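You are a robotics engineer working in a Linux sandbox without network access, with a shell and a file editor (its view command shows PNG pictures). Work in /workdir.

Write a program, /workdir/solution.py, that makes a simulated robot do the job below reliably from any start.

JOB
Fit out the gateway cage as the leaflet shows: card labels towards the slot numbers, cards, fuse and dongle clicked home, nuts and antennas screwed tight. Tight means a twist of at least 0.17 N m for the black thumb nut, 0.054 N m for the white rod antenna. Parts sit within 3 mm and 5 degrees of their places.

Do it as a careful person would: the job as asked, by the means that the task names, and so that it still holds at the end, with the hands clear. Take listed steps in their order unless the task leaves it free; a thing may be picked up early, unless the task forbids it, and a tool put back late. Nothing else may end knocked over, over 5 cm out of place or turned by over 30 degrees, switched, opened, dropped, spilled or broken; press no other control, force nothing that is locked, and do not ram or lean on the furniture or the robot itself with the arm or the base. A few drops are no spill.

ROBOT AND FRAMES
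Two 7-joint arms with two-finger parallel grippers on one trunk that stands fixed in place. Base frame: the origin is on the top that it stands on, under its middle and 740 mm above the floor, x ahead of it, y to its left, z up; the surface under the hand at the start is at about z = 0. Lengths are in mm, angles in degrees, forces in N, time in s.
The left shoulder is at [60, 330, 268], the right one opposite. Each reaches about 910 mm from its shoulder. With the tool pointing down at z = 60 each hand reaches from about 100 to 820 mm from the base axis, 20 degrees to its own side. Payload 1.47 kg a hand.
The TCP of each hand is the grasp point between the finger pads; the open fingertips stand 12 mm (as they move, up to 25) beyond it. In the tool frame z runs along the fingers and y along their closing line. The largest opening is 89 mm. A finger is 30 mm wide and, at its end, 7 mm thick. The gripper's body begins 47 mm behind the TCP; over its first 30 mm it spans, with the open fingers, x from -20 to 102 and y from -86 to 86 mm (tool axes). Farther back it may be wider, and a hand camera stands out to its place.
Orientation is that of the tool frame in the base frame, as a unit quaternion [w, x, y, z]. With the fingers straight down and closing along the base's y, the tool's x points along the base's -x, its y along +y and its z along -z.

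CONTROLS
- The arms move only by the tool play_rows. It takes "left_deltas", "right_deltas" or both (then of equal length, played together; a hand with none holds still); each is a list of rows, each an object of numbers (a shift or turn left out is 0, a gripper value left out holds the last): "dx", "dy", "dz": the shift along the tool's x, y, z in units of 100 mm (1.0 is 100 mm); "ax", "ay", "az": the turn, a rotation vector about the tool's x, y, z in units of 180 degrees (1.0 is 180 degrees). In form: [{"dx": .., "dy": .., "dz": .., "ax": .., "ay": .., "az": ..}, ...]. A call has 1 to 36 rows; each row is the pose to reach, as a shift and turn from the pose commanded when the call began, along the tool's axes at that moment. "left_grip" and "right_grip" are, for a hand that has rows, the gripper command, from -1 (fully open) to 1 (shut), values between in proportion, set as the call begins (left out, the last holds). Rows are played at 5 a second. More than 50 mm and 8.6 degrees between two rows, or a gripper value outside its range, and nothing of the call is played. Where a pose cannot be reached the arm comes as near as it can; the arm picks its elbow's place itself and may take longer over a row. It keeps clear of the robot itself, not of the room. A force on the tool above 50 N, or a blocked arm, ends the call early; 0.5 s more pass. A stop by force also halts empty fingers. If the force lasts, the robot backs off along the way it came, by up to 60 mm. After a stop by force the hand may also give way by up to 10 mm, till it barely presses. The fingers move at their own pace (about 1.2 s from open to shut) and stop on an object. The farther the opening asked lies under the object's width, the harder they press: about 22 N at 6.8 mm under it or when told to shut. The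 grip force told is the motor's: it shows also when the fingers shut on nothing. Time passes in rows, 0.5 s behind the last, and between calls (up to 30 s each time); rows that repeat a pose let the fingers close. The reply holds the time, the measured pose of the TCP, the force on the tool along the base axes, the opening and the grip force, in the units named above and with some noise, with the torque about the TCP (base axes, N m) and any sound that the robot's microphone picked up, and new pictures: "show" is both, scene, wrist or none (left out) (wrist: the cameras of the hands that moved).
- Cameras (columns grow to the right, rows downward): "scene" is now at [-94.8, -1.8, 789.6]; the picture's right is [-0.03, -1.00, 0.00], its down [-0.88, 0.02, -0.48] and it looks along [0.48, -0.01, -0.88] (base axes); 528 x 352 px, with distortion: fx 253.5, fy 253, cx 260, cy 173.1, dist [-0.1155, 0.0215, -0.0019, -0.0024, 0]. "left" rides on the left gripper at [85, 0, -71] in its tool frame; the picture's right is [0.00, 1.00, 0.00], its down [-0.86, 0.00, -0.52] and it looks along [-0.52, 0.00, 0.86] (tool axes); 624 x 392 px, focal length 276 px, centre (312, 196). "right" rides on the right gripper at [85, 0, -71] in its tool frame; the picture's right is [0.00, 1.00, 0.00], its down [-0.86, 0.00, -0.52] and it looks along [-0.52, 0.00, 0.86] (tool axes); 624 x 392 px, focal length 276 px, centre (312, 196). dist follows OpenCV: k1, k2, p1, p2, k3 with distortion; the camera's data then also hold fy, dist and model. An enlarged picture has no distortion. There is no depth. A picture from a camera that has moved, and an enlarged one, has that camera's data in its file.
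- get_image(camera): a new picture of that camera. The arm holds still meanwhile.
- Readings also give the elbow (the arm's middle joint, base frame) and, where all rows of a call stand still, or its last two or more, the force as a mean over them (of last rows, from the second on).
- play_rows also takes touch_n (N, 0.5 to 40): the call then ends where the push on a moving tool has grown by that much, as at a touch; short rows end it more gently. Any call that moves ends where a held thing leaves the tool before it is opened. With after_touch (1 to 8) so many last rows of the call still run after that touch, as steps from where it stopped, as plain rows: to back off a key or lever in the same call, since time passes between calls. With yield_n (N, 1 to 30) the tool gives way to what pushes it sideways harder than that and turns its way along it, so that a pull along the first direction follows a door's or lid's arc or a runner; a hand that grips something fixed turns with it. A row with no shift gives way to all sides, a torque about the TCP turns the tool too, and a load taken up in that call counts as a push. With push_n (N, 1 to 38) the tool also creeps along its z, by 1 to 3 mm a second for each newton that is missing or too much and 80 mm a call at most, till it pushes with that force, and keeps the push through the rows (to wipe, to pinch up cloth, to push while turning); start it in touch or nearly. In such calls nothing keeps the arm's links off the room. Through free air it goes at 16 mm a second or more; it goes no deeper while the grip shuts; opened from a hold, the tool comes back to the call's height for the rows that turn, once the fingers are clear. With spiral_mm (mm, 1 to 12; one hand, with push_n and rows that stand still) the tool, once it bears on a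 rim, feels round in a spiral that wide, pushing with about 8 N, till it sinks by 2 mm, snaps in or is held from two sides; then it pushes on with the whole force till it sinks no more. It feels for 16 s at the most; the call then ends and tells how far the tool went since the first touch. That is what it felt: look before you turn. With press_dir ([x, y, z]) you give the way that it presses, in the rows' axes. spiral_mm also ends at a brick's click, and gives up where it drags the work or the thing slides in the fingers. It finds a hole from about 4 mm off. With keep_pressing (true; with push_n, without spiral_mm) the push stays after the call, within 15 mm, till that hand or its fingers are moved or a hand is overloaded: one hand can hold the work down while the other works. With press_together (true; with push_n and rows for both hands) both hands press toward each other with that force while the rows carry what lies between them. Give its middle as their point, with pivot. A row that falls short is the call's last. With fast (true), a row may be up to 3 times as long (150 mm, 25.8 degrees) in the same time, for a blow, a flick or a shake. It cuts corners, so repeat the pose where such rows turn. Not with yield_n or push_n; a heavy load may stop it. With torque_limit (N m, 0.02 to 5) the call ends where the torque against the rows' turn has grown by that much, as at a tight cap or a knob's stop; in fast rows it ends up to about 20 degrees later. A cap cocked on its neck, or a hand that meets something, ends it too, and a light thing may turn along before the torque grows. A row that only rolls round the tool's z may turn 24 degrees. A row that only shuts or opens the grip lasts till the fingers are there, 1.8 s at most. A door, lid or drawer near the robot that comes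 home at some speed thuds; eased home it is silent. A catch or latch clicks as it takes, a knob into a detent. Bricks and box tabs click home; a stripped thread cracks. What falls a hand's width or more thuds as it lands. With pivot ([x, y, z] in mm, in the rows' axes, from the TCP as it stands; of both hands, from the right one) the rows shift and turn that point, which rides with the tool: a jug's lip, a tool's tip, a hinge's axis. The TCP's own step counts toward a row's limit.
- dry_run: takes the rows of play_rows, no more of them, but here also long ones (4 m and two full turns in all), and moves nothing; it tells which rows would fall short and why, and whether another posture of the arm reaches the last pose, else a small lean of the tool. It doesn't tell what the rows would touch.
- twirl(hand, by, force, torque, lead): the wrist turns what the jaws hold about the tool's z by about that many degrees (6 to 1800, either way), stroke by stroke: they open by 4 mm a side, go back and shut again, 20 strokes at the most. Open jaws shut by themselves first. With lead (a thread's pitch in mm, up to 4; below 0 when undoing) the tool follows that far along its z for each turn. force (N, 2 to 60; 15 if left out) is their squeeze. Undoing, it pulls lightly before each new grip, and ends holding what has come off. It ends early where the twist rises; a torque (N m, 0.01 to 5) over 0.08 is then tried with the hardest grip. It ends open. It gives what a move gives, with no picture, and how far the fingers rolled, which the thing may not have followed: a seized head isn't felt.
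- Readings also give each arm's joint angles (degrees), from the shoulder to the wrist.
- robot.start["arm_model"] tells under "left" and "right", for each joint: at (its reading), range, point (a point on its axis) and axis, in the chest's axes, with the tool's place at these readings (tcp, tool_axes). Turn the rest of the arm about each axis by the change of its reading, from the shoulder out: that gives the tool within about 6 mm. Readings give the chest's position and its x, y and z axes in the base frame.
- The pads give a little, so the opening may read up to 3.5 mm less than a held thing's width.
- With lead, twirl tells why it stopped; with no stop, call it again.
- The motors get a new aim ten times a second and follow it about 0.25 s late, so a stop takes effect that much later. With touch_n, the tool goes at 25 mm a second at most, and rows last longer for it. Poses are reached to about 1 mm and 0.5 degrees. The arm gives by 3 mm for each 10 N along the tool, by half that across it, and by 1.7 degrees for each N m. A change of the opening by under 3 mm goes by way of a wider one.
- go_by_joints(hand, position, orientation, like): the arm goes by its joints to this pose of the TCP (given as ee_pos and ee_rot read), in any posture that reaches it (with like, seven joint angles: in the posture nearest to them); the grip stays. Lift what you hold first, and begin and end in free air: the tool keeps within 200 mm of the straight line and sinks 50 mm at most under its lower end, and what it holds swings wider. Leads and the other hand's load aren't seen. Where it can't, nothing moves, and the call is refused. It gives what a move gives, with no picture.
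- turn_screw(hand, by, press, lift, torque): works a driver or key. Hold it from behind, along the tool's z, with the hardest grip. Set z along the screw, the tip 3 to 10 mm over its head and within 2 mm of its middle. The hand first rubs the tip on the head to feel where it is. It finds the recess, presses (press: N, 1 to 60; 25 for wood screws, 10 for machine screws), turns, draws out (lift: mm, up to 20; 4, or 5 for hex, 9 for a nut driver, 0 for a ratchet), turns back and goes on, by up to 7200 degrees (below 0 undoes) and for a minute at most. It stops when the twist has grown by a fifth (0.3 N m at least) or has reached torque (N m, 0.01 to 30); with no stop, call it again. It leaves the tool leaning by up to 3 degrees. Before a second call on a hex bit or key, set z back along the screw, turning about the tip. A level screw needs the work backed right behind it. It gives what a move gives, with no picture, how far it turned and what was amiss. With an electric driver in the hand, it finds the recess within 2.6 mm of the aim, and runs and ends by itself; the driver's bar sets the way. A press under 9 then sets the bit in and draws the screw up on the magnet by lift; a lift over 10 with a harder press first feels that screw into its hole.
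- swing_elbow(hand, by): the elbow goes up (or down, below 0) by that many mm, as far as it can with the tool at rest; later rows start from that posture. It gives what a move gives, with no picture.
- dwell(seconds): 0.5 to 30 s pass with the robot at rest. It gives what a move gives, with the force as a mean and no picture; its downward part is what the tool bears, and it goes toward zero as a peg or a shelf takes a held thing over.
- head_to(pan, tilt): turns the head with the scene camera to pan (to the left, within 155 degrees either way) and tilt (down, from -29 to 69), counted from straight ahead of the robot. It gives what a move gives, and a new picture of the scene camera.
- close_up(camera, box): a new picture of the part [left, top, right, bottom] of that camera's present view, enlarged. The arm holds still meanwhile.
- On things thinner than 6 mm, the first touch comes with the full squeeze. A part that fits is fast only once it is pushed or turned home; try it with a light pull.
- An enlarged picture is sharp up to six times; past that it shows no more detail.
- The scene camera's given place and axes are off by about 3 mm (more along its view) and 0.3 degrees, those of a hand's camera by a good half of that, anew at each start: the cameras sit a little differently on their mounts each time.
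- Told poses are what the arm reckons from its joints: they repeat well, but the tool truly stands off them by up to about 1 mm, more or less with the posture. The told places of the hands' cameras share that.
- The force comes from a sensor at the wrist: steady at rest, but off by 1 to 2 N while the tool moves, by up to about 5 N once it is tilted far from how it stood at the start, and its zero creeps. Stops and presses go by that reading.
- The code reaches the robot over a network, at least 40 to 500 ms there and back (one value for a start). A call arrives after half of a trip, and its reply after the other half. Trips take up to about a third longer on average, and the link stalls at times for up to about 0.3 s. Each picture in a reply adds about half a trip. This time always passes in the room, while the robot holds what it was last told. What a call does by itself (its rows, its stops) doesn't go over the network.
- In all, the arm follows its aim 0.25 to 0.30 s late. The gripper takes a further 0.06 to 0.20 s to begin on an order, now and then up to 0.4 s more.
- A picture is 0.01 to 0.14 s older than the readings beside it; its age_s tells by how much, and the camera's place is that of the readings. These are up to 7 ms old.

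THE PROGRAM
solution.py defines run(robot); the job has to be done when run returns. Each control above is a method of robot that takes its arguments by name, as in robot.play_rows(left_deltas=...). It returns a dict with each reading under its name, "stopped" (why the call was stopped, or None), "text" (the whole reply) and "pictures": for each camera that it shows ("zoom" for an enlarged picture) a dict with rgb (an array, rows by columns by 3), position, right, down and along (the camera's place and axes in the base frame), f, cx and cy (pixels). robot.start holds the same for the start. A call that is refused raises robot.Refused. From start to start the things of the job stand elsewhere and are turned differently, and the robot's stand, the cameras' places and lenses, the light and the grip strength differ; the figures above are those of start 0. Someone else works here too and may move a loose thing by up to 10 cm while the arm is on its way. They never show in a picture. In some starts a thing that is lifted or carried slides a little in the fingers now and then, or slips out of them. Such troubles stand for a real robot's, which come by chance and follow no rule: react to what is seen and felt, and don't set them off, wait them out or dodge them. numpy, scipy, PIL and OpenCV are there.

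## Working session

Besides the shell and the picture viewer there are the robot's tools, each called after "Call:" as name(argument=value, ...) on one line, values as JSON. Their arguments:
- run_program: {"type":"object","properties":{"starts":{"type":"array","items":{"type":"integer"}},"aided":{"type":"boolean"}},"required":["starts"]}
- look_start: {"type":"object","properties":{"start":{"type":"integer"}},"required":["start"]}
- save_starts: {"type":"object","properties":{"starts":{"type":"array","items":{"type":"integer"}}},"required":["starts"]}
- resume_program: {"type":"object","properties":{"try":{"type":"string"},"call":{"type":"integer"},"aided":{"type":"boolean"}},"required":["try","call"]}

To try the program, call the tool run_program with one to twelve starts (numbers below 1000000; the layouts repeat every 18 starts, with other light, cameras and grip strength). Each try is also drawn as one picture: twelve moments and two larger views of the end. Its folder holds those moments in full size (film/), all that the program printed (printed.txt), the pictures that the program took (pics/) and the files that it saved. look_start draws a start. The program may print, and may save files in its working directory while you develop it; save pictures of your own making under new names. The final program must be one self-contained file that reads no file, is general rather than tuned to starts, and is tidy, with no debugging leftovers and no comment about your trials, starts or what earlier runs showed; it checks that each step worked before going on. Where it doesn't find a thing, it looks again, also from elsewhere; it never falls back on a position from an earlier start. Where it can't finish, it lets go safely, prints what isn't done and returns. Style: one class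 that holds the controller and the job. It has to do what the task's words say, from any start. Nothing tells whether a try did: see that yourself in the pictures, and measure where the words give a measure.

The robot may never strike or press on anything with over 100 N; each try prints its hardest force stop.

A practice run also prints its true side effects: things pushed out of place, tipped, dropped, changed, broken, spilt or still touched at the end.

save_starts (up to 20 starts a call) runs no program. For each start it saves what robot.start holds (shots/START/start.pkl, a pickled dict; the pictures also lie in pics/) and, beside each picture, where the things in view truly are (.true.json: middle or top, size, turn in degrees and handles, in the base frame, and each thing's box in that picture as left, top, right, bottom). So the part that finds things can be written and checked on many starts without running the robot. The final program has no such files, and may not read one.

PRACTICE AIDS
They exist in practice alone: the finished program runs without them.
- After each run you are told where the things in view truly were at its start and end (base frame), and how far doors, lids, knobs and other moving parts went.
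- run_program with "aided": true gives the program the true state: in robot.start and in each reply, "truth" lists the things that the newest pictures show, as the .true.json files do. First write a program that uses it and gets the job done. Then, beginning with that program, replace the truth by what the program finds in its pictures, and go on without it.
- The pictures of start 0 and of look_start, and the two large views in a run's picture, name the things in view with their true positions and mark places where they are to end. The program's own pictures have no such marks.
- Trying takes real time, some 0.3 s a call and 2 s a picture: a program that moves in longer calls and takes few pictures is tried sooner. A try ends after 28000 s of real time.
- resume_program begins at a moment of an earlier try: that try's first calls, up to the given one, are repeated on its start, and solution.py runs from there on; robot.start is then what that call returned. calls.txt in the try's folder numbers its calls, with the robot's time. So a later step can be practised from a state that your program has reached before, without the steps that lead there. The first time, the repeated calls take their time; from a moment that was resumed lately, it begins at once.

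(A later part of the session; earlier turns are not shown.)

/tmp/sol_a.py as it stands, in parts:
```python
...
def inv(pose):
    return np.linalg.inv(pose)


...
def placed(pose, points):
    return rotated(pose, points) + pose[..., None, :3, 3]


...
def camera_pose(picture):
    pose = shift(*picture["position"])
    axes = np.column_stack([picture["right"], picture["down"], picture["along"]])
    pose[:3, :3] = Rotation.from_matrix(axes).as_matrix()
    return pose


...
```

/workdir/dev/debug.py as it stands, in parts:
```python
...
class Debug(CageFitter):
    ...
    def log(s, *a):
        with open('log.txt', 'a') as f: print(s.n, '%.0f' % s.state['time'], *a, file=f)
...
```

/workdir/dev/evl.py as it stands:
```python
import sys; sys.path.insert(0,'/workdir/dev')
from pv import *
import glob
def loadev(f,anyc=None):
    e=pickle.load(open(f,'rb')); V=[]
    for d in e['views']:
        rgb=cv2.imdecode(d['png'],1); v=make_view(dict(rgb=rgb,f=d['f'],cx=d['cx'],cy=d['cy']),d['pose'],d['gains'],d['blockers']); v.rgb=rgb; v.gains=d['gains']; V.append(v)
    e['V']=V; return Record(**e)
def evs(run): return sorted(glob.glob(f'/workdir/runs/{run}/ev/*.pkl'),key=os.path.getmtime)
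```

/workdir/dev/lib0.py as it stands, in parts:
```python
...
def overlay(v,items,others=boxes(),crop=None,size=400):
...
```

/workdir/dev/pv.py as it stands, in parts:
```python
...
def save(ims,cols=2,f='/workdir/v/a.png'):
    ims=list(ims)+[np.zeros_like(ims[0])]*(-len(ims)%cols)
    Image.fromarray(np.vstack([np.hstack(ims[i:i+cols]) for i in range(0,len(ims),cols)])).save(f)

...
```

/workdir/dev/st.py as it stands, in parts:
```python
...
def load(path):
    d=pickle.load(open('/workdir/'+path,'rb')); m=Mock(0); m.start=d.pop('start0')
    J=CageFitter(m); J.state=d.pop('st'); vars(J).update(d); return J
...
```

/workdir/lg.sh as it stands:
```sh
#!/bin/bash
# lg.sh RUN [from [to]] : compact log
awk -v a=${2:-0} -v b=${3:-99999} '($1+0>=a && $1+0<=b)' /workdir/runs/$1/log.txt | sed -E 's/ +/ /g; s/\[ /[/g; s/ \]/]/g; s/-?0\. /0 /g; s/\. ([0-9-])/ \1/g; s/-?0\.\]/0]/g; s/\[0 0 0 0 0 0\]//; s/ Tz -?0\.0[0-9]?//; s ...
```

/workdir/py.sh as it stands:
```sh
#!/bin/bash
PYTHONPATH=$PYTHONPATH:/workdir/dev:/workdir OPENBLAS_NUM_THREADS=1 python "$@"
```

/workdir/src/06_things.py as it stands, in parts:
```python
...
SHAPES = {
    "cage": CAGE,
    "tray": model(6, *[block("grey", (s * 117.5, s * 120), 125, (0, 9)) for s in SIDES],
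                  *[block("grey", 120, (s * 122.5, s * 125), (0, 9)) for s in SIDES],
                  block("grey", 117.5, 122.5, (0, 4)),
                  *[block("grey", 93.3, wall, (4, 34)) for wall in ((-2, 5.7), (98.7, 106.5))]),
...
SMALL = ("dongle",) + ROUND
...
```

View /workdir/v/a.png

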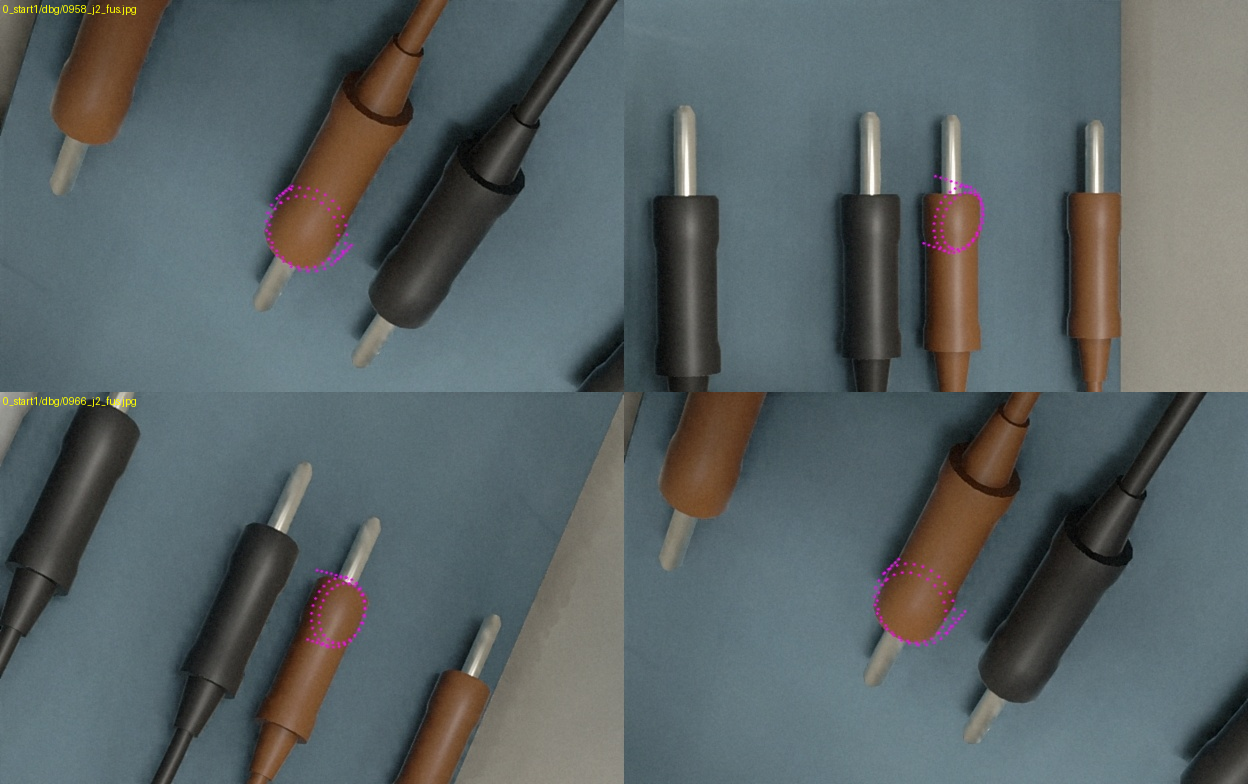

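```bash
cd /workdir && W=150 ./lg.sh 020_start2 220 236;  grep -E "JUDGE fuse" runs/020_start1/log.txt | head -5 | cut -c1-150; grep -E "JUDGE nut 1|SAY the nut|PICK nut 1" runs/020_start1/log.txt | head -9 | cut -c1-150; ./py.sh - <<'E'
import pickle
for g in pickle.load(open('data/gt1.pkl','rb')): print(g[0], g[1][:3,3].round(), g[1][2,2].round(2), round(g[2],2))
E
```

```text
220 391 HOLD filter score 0.92 n 195 fc 0 [-0.3 -0.4 -0.2 0.4 0 -0.3]
221 391 REFUSED go_by_joints it found no way there; nothing moved
222 394 . go_b r [-24 -13 2 116 34 58 -92.]  @ [552.9 -429.4 381.7] F [0.3 0.5 0.2] w 30.0 28.4
223 396 . go_b r [17 -19 -6 106 64 37 -70]  @ [574.5 -167.5 632.6] F [1.3 1.3 1.7] w 30.0 27.5
224 396 REFUSED go_by_joints it found no way there; nothing moved
225 398 . go_b r [20 -19 -8 108 76 25 -56.]  @ [594.8 -202.9 647.9] F [0.8 1.3 2.2] w 30.0 28.0
226 398 REFUSED go_by_joints it found no way there; nothing moved
227 400 . go_b r [18 -21 -9 105 78 25 -41.]  @ [587.8 -235.3 686.4] F [1.3 1.5 2.5] w 30.0 27.4
228 400 REFUSED go_by_joints it found no way there; nothing moved
229 400 REFUSED go_by_joints it found no way there; nothing moved
230 402 . go_b r [26 -21 -14 108 86 14 -39.]  @ [598.1 -248.4 661.8] F [0.9 1.2 2.5] w 30.0 27.6
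231 402 REFUSED go_by_joints it found no way there; nothing moved
232 403 . go_b r [34 -22 -18 111 94 5 -39.]  @ [604.8 -258.7 620.5] F [1.1 0.8 2.8] w 30.0 27.6
233 403 REFUSED go_by_joints it found no way there; nothing moved
234 406 . go_b r [32 -24 -19 107 82 16 -29.]  @ [582.6 -264.8 696.3] F [1 0.8 2.9] w 30.0 27.9
235 406 REFUSED go_by_joints it found no way there; nothing moved
235 406 SAY there is no way to the seat of the filter
236 410 . go_b r [50 43 0 60 -12 69 54.]  @ [542 183.7 221.8] F [0.3 0 0.2] w 30.0 28.3
162 228 JUDGE fuse 2 merit 0.29 score 0.40 n 211 at [261.8 522.7   6.6] up -0.13 fc 0 moved [ 0.8 -3.2  0.3 -6.8  3.9  0. ]
170 242 JUDGE fuse 2 merit 0.39 score 0.45 n 133 at [246.6 486.8  -7.7] up 0.97 fc 0 moved [  28.7    2.7    7.6   97.7  -12.1 -123.6]
958 1658 JUDGE fuse 2 merit 0.36 score 0.46 n 136 at [246.8 482.1  -6. ] up 0.96 fc 0 moved [ 3.8  8.5  3.  14.7 -7.2  0.1]
966 1670 JUDGE fuse 2 merit 0.39 score 0.49 n 135 at [248.7 482.5  -6.4] up 0.99 fc 0 moved [-4.1  0.5  0.3  0.5  7.1 -0. ]
973 1682 JUDGE fuse 2 merit 0.38 score 0.48 n 136 at [249.  482.7  -6.1] up 0.99 fc 0 moved [-0.7 -0.1  0.4  0.   1.2  0. ]
754 1067 JUDGE nut 1 2 merit 0.89 score 0.94 n 217 at [179.8 -31.5   8.5] up 1.00 fc 0 moved [-0.5  0.2  0.8  1.   1.2  0. ]
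754 1067 PICK nut 1 80 left cost 25 w 23.7 37.7 [ 0. -0.  6.] [ 0. -0. -1.] [ 71.9   7.    0.  147.4  -1.5  25.7   5.8]
760 1079 JUDGE nut 1 3 merit 0.48 score 0.62 n 325 at [179.8 -31.5   8.5] up 1.00 fc 0 moved [-0.  0. -0.  0.  0.  0.]
760 1079 JUDGE nut 1 1 merit 0.00 score 0.00 n 108 at [179.8 -31.5   8.5] up 1.00 fc 0 moved [0. 0. 0. 0. 0. 0.]
760 1079 SAY the nut 1 has moved
769 1091 JUDGE nut 1 2 merit 0.00 score 0.00 n 217 at [179.8 -31.5   8.5] up 1.00 fc 0 moved [0. 0. 0. 0. 0. 0.]
798 1133 JUDGE nut 1 2 merit 0.83 score 0.87 n 224 at [127.4 -84.5   8.1] up 1.00 fc 0 moved [ 0.5  0.1 -1.6  0.2 -2.5 -0. ]
798 1133 PICK nut 1 80 left cost 22 w 23.7 37.7 [0. 0. 6.] [ 0.  0. -1.] [ 80.8  12.4   0.  139.9  -0.5  27.3 -97. ]
804 1144 JUDGE nut 1 3 merit 0.83 score 0.86 n 324 at [127.3 -84.6   7.8] up 1.00 fc 0 moved [ 0.2  0.1 -0.2  0.  -0.2  0. ]
cage [ 336. -160.    0.] 1.0 0.79
filter [ 409. -521.   73.] 1.0 0.68
fan [ 490. -218.   68.] 1.0 0.82
lock bar [264. 125.  12.] 0.99 0.79
red card [442. -65.  12.] -0.0 0.8
green card [ 198. -262.   12.] 0.15 0.8
yellow card [407. 334.  14.] 0.16 0.8
black card [ 229. -538.   20.] 0.29 0.29
green card [ 86. 134.  12.] 0.16 0.82
blue card [407.  45.  73.] 1.0 0.61
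orange card [407. 125.  73.] 1.0 0.68
nut [231. -39.   0.] 1.0 0.92
nut [180. -31.   1.] 1.0 0.88
fuse [ 358. -317.    7.] -0.0 0.61
dongle [ 286. -470.    4.] 1.0 0.72
antenna [ 286. -365.    3.] 1.0 0.76
antenna [ 286. -415.    3.] 1.0 0.69
```

```bash
cd /workdir && ./py.sh - <<'E'
import glob,re,collections,numpy as np
M=collections.defaultdict(list); H=collections.defaultdict(list); L=collections.defaultdict(list); fl=[]; ref=collections.Counter()
for f in sorted(glob.glob('runs/020_start*/log.txt')):
    for l in open(f):
        m=re.search(r'JUDGE (\w+).*? (\d) merit ([\d.]+) score ([\d.]+) n (\d+) at \[(.*?)\]',l)
        if m and m[2]=='2' and float(m[6].split()[2])<120: M[m[1]].append(int(100*float(m[3])))
        if m and m[2]=='1': L[m[1]].append(int(100*float(m[4])))
        m=re.search(r'HOLD (\w+).*score ([\d.]+)',l)
        if m: H[m[1]].append(int(100*float(m[2])))
        m=re.search(r'go_b . \[(.*?)\]',l)
        if m and float(m[1].split()[5])<0: fl.append(f[9:15]+' '+re.sub(' +',' ',l)[:90])
        if 'REFUSED' in l: ref[f[9:15]]+=1
for k in M: print(k,'J2',sorted(M[k])[:9],'med',np.median(M[k]),'| J1',sorted(L[k])[:6],'| H',sorted(H[k])[:5])
print('cage',sorted(L['cage'])[:20])
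print(ref,len(fl)); print('\n'.join(fl[:14]))
E
head -3 runs/020_start2/calls.txt; ls runs/020_start2 | grep -v state
```

```text
red J2 [40, 52, 55, 59, 60, 60, 60, 61, 62] med 62.0 | J1 [77, 82, 83, 86, 87, 89] | H [92, 93, 93, 93, 94]
orange J2 [7, 49, 60, 61, 62, 63, 64, 65, 70] med 62.5 | J1 [70, 77, 80, 81, 82, 82] | H [92, 92, 93, 93, 93]
green J2 [59, 61, 63, 64, 64, 64, 65, 65, 65] med 68.0 | J1 [59, 60, 60, 63, 72, 76] | H [84, 87, 90, 91, 92]
blue J2 [45, 45, 52, 53, 56, 57, 59, 60, 60] med 59.5 | J1 [63, 70, 70, 70, 71, 72] | H [89, 92, 93, 93, 93]
black J2 [41, 43, 51, 52, 56, 56, 57, 59, 59] med 61.0 | J1 [45, 45, 45, 52, 53, 56] | H [78, 82, 86, 90, 90]
fan J2 [12, 15, 20, 25, 25, 75, 76, 77, 77] med 77.0 | J1 [72, 73, 73, 73, 75, 76] | H [88, 89, 90, 90, 92]
filter J2 [78, 79, 81, 83, 84, 84, 84, 86, 87] med 84.0 | J1 [81, 81, 82, 82, 83, 84] | H [82, 85, 87, 89, 90]
yellow J2 [72, 73, 74, 75, 75, 77, 77, 79, 79] med 77.0 | J1 [80, 84, 86, 86, 86, 88] | H [90, 90, 92, 92, 92]
fuse J2 [28, 34, 36, 36, 37, 38, 38, 39, 39] med 38.5 | J1 [69, 90, 92, 92, 96, 97] | H [77, 78, 79, 83, 86]
antenna J2 [23, 27, 30, 30, 38, 48, 50, 54, 61] med 69.0 | J1 [65, 69, 71, 75, 77, 83] | H [80, 84, 85, 86, 86]
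lock J2 [71, 71, 86, 89, 90, 90, 90, 90, 91] med 92.0 | J1 [90, 91, 92, 93, 97, 98] | H [88, 91, 93, 93, 93]
nut J2 [0, 6, 77, 83, 84, 85, 85, 86, 86] med 86.5 | J1 [0, 78, 79, 79, 81, 83] | H [68, 68, 72, 73, 75]
dongle J2 [75, 79, 82] med 79.0 | J1 [80, 86, 90, 95, 95, 96] | H [96, 97, 98, 99, 99]
cage [48, 49, 49, 49, 50, 51, 51, 51, 51, 52, 52, 53, 53, 54, 54, 55, 55, 56, 56, 56]
Counter({'start6': 26, 'start2': 13, 'start9': 12, 'start1': 1, 'start5': 1}) 30
start1 160 227 . go_b l [ 0. 1. 7. 146. 145. -54. 41.] {} @ [258.8 445.6 135.4] F [ 0.6 -0.7 -0.2
start2 350 613 . go_b r [ 72. 28. -20. 129. -8. -41. -106.] {} @ [429.8 199.3 189.4] F [0.6 1. 0.
start2 695 1214 . go_b r [ 50. 24. 19. 136. 20. -46. 104.] {} @ [359.7 199.7 189.8] F [0.7 1.1 0.
start5 556 793 . go_b r [ -28. -1. -29. 142. -165. -65. 20.] {} @ [ 198.9 -419.4 159.5] F [-0.2 1
start5 577 826 . go_b r [ -10. -29. -27. 140. -120. -21. 33.] {} @ [ 474.1 -458.9 361.2] F [-0.3 
start5 578 828 . go_b r [ -35. 1. -24. 141. -164. -66. 18.] {} @ [ 197.1 -422.9 160.1] F [-0.2 1.
start5 590 851 . go_b r [ 69. 28. -17. 129. -6. -41. 72.] {} @ [429.7 199.9 190.4] F [-0.7 2.3 -0
start5 656 942 . go_b r [ 50. 24. 18. 136. 19. -46. 105.] {} @ [359.5 200.5 189.5] F [-0.5 2.5 -0
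start5 793 1134 . go_b r [ 71. 28. -19. 129. -8. -41. -107.] {} @ [430.4 200.1 189.5] F [-0.6 2. 
start6 353 558 . go_b r [-111. -11. 15. 142. -122. -21. 116.] {} @ [ 148.7 -744.8 193.4] F [-0.1 
start6 354 560 . go_b r [-133. -10. 16. 146. -159. -60. 124.] {} @ [ 59.2 -512.7 160.3] F [ 0.4 -
start6 367 583 . go_b r [-54. -20. 12. 138. -98. -43. 117.] {} @ [ 501.7 -426.6 359.2] F [-0.1 -0
start6 368 587 . go_b r [ 16. 16. 22. 134. -6. -40. 100.] {} @ [545.3 67.3 277.7] F [ 0.2 -0.7 -0
start6 369 588 . go_b r [ 47. 24. 22. 136. 21. -47. 102.] {} @ [359.7 199. 189.7] F [ 0.4 -0.7 -0
1 1.9 s head_to
2 3.9 s head_to
3 5.8 s head_to
calls.txt
dbg
ev
film
film.png
log.txt
pics
printed.txt
solution.py
```

```bash
cd /workdir && for r in 6 9; do W=120 ./lg.sh 020_start$r | grep -B2 -A1 REFUSED | sed -E 's/ F \[.*//; s/REFUSED.*/REF/' | cut -c1-110 | awk '/REF/{printf " REF"; next}{printf "\n%s",$0}'; done; echo; grep -h -E "JUDGE (antenna|fan|fuse).* 2 merit" runs/020_start{2,3,5,6,7,8,9}/log.txt | sed -E 's/ +/ /g' | awk '{for(i=1;i<NF;i++) if($i=="merit" && $(i+1)<0.66) print}' | cut -c1-110
```

```text
83 106 . go_b l [7 -32 0 72 1 115 59.]  @ [280.8 299.1 665.1]
84 108 . go_b r [17 3 8 61 12 106 -84.]  @ [453.2 -95.9 555.9] REF
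86 110 . go_b r [38 23 7 54 18 101 -93.]  @ [409.4 112.5 442.7]
--
251 401 r [-20.7 -0.5 -78.9 0 0 0]  @ [357.8 -419.2 224.5]
253 402 HOLD green card of slot 2 score 0.96 n 425 fc 12 [0.1 0 -0.2 -0.4 0.1 -0.3] REF
255 408 . go_b r [9 -29 -24 108 -89 2 -47.]  @ [535.4 -450.5 722.7] REF REF
258 410 . go_b r [-7 -28 -8 99 -65 35 -36.]  @ [470.1 -544.2 780.7] REF
260 416 . go_b r [59 -58 -32 159 -16 65 134.]  @ [285.9 -187.3 222.9]
--
474 747 HOLD orange card of slot 7 score 0.98 n 260 fc 11 [-0.2 -0.2 -0.5 -0.1 0.1 0]
475 750 . go_b r [50 -18 -6 130 -6 40 -39.]  @ [421.4 -2.9 320] REF
477 751 . go_b r [50 -9 -10 131 -10 22 -54.]  @ [480.7 16.5 300.1] REF
479 754 . go_b r [25 -14 -7 112 -7 48 -40]  @ [569.9 -179.1 436.4]
--
925 1686 r [-0.3 0 -80.7 0 0 0]  @ [237 -464.8 200.8]
927 1687 HOLD antenna of slot 3 score 0.87 n 139 fc 0 [0 0 -0.4 0.1 -0.2 0] REF
929 1689 . go_b r [22 -33 -32 131 103 -11 18.]  @ [512.7 -554.9 437.7] REF REF REF
933 1691 . go_b r [23 -33 -28 134 88 0 31.]  @ [547.9 -471.1 461.] REF REF REF REF
938 1694 . go_b r [20 -33 -13 138 46 34 26.]  @ [509.9 -224.2 412.2]
--
997 1919 r [0 0.2 -80.5 0 0 0]  @ [236.8 -415.6 198.6]
999 1920 HOLD antenna of slot 7 score 0.88 n 138 fc 0 [0 -0.1 -0.4 0.3 -0.4 0] REF
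1001 1924 . go_b r [13 -33 -22 133 97 -2 122.]  @ [526.6 -507.9 467.7] REF REF REF REF REF REF REF REF REF REF
1012 1927 . go_b r [8 -34 -17 130 73 18 104.]  @ [545.9 -419.4 538.3]
185 314 r [0.2 0.3 -84.5 0 0 0]  @ [158.3 -439.2 222.6]
187 316 HOLD fan score 0.95 n 257 fc 0 [0.4 0.3 -0.3 0.1 0 0.1] REF
189 318 . go_b r [-55 -34 14 140 -121 -29 86.]  @ [454.2 -461 347.4] REF REF REF REF REF REF
196 321 . go_b r [-50 -33 17 139 -107 -19 72.]  @ [502.8 -444.4 388.4] REF REF REF REF REF
202 326 . go_b r [-17 -32 30 118 -13 -37 84.]  @ [421.4 -74.2 803.3]
1170 2421 JUDGE antenna of slot 7 2 merit 0.48 score 0.70 n 356 at [227.2 -72.8 118.9] up 1.00 fc 0 moved [-0.
974 1960 JUDGE antenna of slot 7 2 merit 0.61 score 0.69 n 356 at [ 331. -281.9 118.8] up 1.00 fc 0 moved [ -1
144 212 JUDGE antenna of slot 3 2 merit 0.61 score 0.71 n 356 at [ 282.5 -356.4 35. ] up 1.00 fc 0 moved [-0.3
150 218 JUDGE antenna of slot 7 2 merit 0.54 score 0.66 n 356 at [ 286.6 -406.2 34.9] up 1.00 fc 0 moved [-0.4
177 258 JUDGE fan 2 merit 0.15 score 0.32 n 455 at [322.2 -68.5 47. ] up 1.00 fc 0 moved [ 4. 5.1 -4. -4.1 3. 
202 290 JUDGE fan 2 merit 0.25 score 0.34 n 797 at [396.5 45.6 67.1] up -0.02 fc 0 moved [-17.4 0.1 -11. 2.7 3
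209 299 JUDGE fan 2 merit 0.25 score 0.50 n 425 at [ 318.2 -189.8 9.6] up -0.12 fc 0 moved [ 6.1 -2.9 -2.5 1.6
215 306 JUDGE fan 2 merit 0.12 score 0.33 n 635 at [ 326.8 -214.9 72. ] up 0.01 fc 0 moved [-5.6 -6.3 -2.3 -1.
222 316 JUDGE fan 2 merit 0.20 score 0.30 n 452 at [407.5 67.2 41.4] up 0.16 fc 0 moved [11.1 -1. 8. 3. -0.4 3
1035 1967 JUDGE antenna of slot 7 2 merit 0.50 score 0.73 n 356 at [ 326.4 -302.6 119.4] up 1.00 fc 0 moved [-
155 261 JUDGE antenna of slot 3 2 merit 0.23 score 0.38 n 272 at [265.3 213.1 22.1] up -0.01 fc 0 moved [-2.4 
162 274 JUDGE antenna of slot 3 2 merit 0.38 score 0.46 n 187 at [ 371. -415.8 41. ] up 1.00 fc 0 moved [ -2. 
169 288 JUDGE antenna of slot 7 2 merit 0.30 score 0.38 n 278 at [265.4 213.3 22.7] up 0.00 fc 0 moved [-2.7 0
175 297 JUDGE antenna of slot 7 2 merit 0.30 score 0.39 n 171 at [264.8 135.2 20.2] up -0.09 fc 0 moved [-2.1 
182 310 JUDGE antenna of slot 7 2 merit 0.27 score 0.45 n 178 at [ 459.6 -417.4 43. ] up 1.00 fc 0 moved [ -1.
```

```bash
cd /workdir && cat > /tmp/a.py <<'E'
from evl import *
for g in pickle.load(open('data/gt8.pkl','rb')):
    if g[0] in SMALL: print(g[0], g[1][:3,3].round(), g[1][2,2].round(2), round(g[2],2))
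T=pickle.load(open('data/truth.pkl','rb'))
for s in range(18): print(s,[(t['name'].split()[-1][:4],*[int(x) for x in t['centre']],t['tilt']) for t in T[s] if t['name'].split()[-1] in('antenna',)])
ims=[]
for f in ('2/ev/1170_J2','6/ev/1035_J2','5/ev/0150_J2','8/ev/0162_J2'):
    e=loadev(f'/workdir/runs/020_start{f}.pkl'); ims+=[cv2.resize(overlay(v,SHAPES[e.kind],e.pose,e.others),None,fx=.75,fy=.75) for v in e.V]
save(ims,4)
E
./py.sh /tmp/a.py
```

```text
nut [158. 195.   1.] 1.0 0.88
nut [440.  79.   1.] 1.0 0.92
fuse [ 496. -428.    7.] -0.0 0.77
dongle [ 295. -364.    4.] 1.0 0.71
antenna [ 297. -258.   11.] -0.03 0.47
0 [('ante', 286, -265, 36, 0), ('ante', 286, -315, 36, 0)]
1 [('ante', 286, -365, 36, 0), ('ante', 286, -415, 36, 0)]
2 [('ante', 286, -365, 36, 0), ('ante', 286, -415, 36, 0)]
3 [('ante', 286, -365, 36, 0)]
4 [('ante', 286, -365, 36, 0), ('ante', 286, -415, 36, 0)]
5 [('ante', 282, -356, 36, 0)]
6 [('ante', 236, -415, 36, 0), ('ante', 236, -465, 36, 0)]
7 [('ante', 286, -165, 36, 0), ('ante', 286, -215, 36, 0)]
8 [('ante', 329, -257, 10, 90)]
9 [('ante', 286, -365, 36, 0), ('ante', 286, -415, 36, 0)]
10 [('ante', 286, -265, 36, 0)]
11 [('ante', 236, -215, 36, 0), ('ante', 236, -265, 36, 0)]
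12 [('ante', 284, -260, 36, 0)]
13 [('ante', 286, 35, 36, 0), ('ante', 286, -15, 36, 0)]
14 [('ante', 286, -265, 36, 0), ('ante', 286, -315, 36, 0)]
15 [('ante', 286, -65, 36, 0), ('ante', 286, -115, 36, 0)]
16 [('ante', 287, -364, 36, 0)]
17 [('ante', 286, -365, 36, 0), ('ante', 286, -415, 36, 0)]
```

View /workdir/v/a.png

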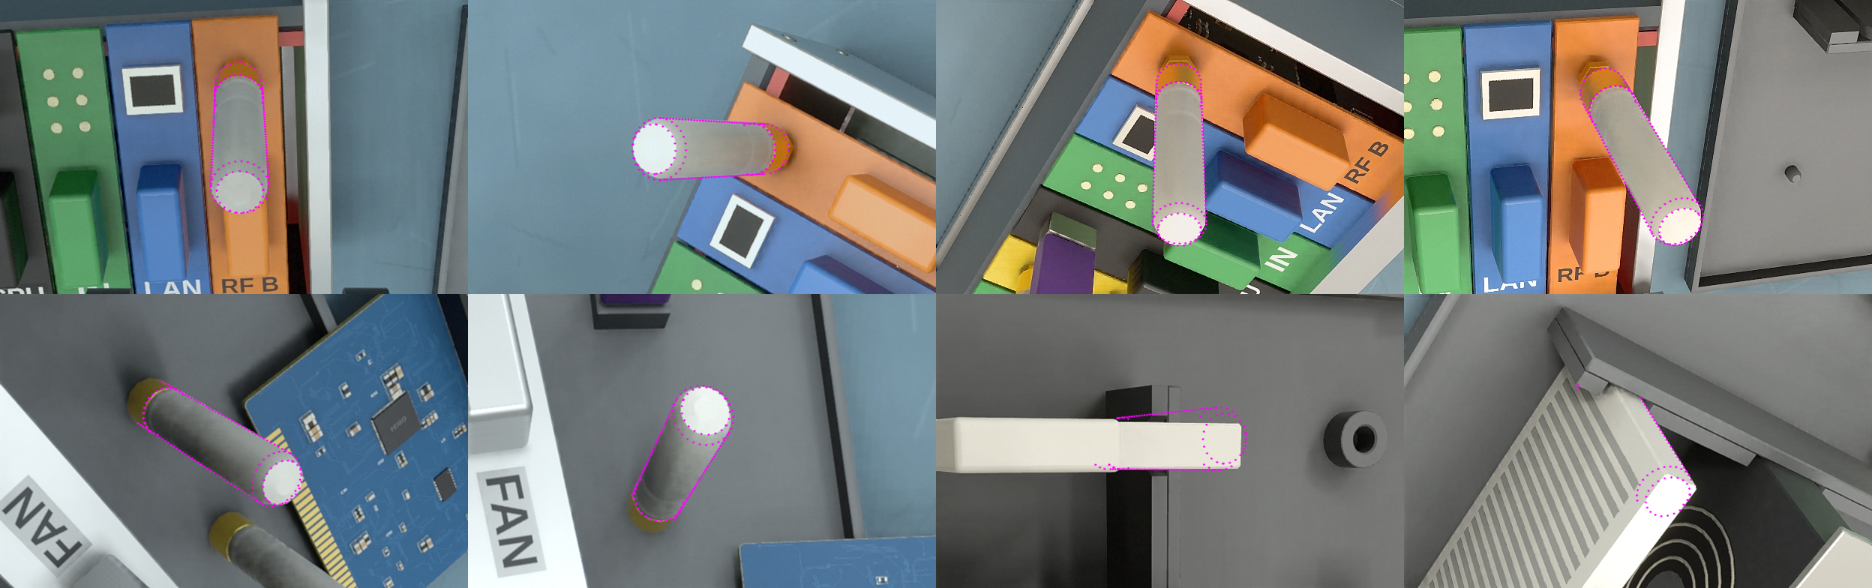

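```bash
cd /workdir && cat > dev/around.py <<'E'
"""around.py RUN x y z [lo hi]: crops of all pictures of a run that show a point"""
from evl import *
run=sys.argv[1]; P=np.array([float(x) for x in sys.argv[2:5]]); lo,hi=(int(x) for x in sys.argv[5:7]); R=float(sys.argv[7]) if len(sys.argv)>7 else 110
ims=[]
for f in sorted(glob.glob(f'/workdir/runs/{run}/pics/*.json'),key=lambda f:int(os.path.basename(f).split('_')[0])):
    n=int(os.path.basename(f).split('_')[0])
    if 'true' in f or not lo<=n<=hi: continue
    p=json.load(open(f)); l=placed(inv(camera_pose(p)),P[None])[0]
    if l[2]<30: continue
    uv=np.array([p['cx'],p['cy']])+p['f']*l[:2]/l[2]; im=np.array(Image.open(f[:-4]+'png').convert('RGB'))
    if (uv>10).all() and (uv<np.array(im.shape[1::-1])-10).all():
        s=150/(R*p['f']/l[2]); c=cv2.warpAffine(im,np.array([[s,0,150-s*uv[0]],[0,s,150-s*uv[1]]]),(300,300),flags=cv2.INTER_CUBIC)
        c=(255*(c/255.)**.75).astype(np.uint8); cv2.putText(c,str(n),(3,14),0,.5,(255,255,0)); ims.append(c)
save(ims[:20],5,'/workdir/v/b.png')
E
./py.sh dev/around.py 020_start8 310 -290 10 0 130 && cp v/b.png v/c.png; ./py.sh dev/around.py 020_start1 358 -300 10 0 130 50
```

```text
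(no output)
```

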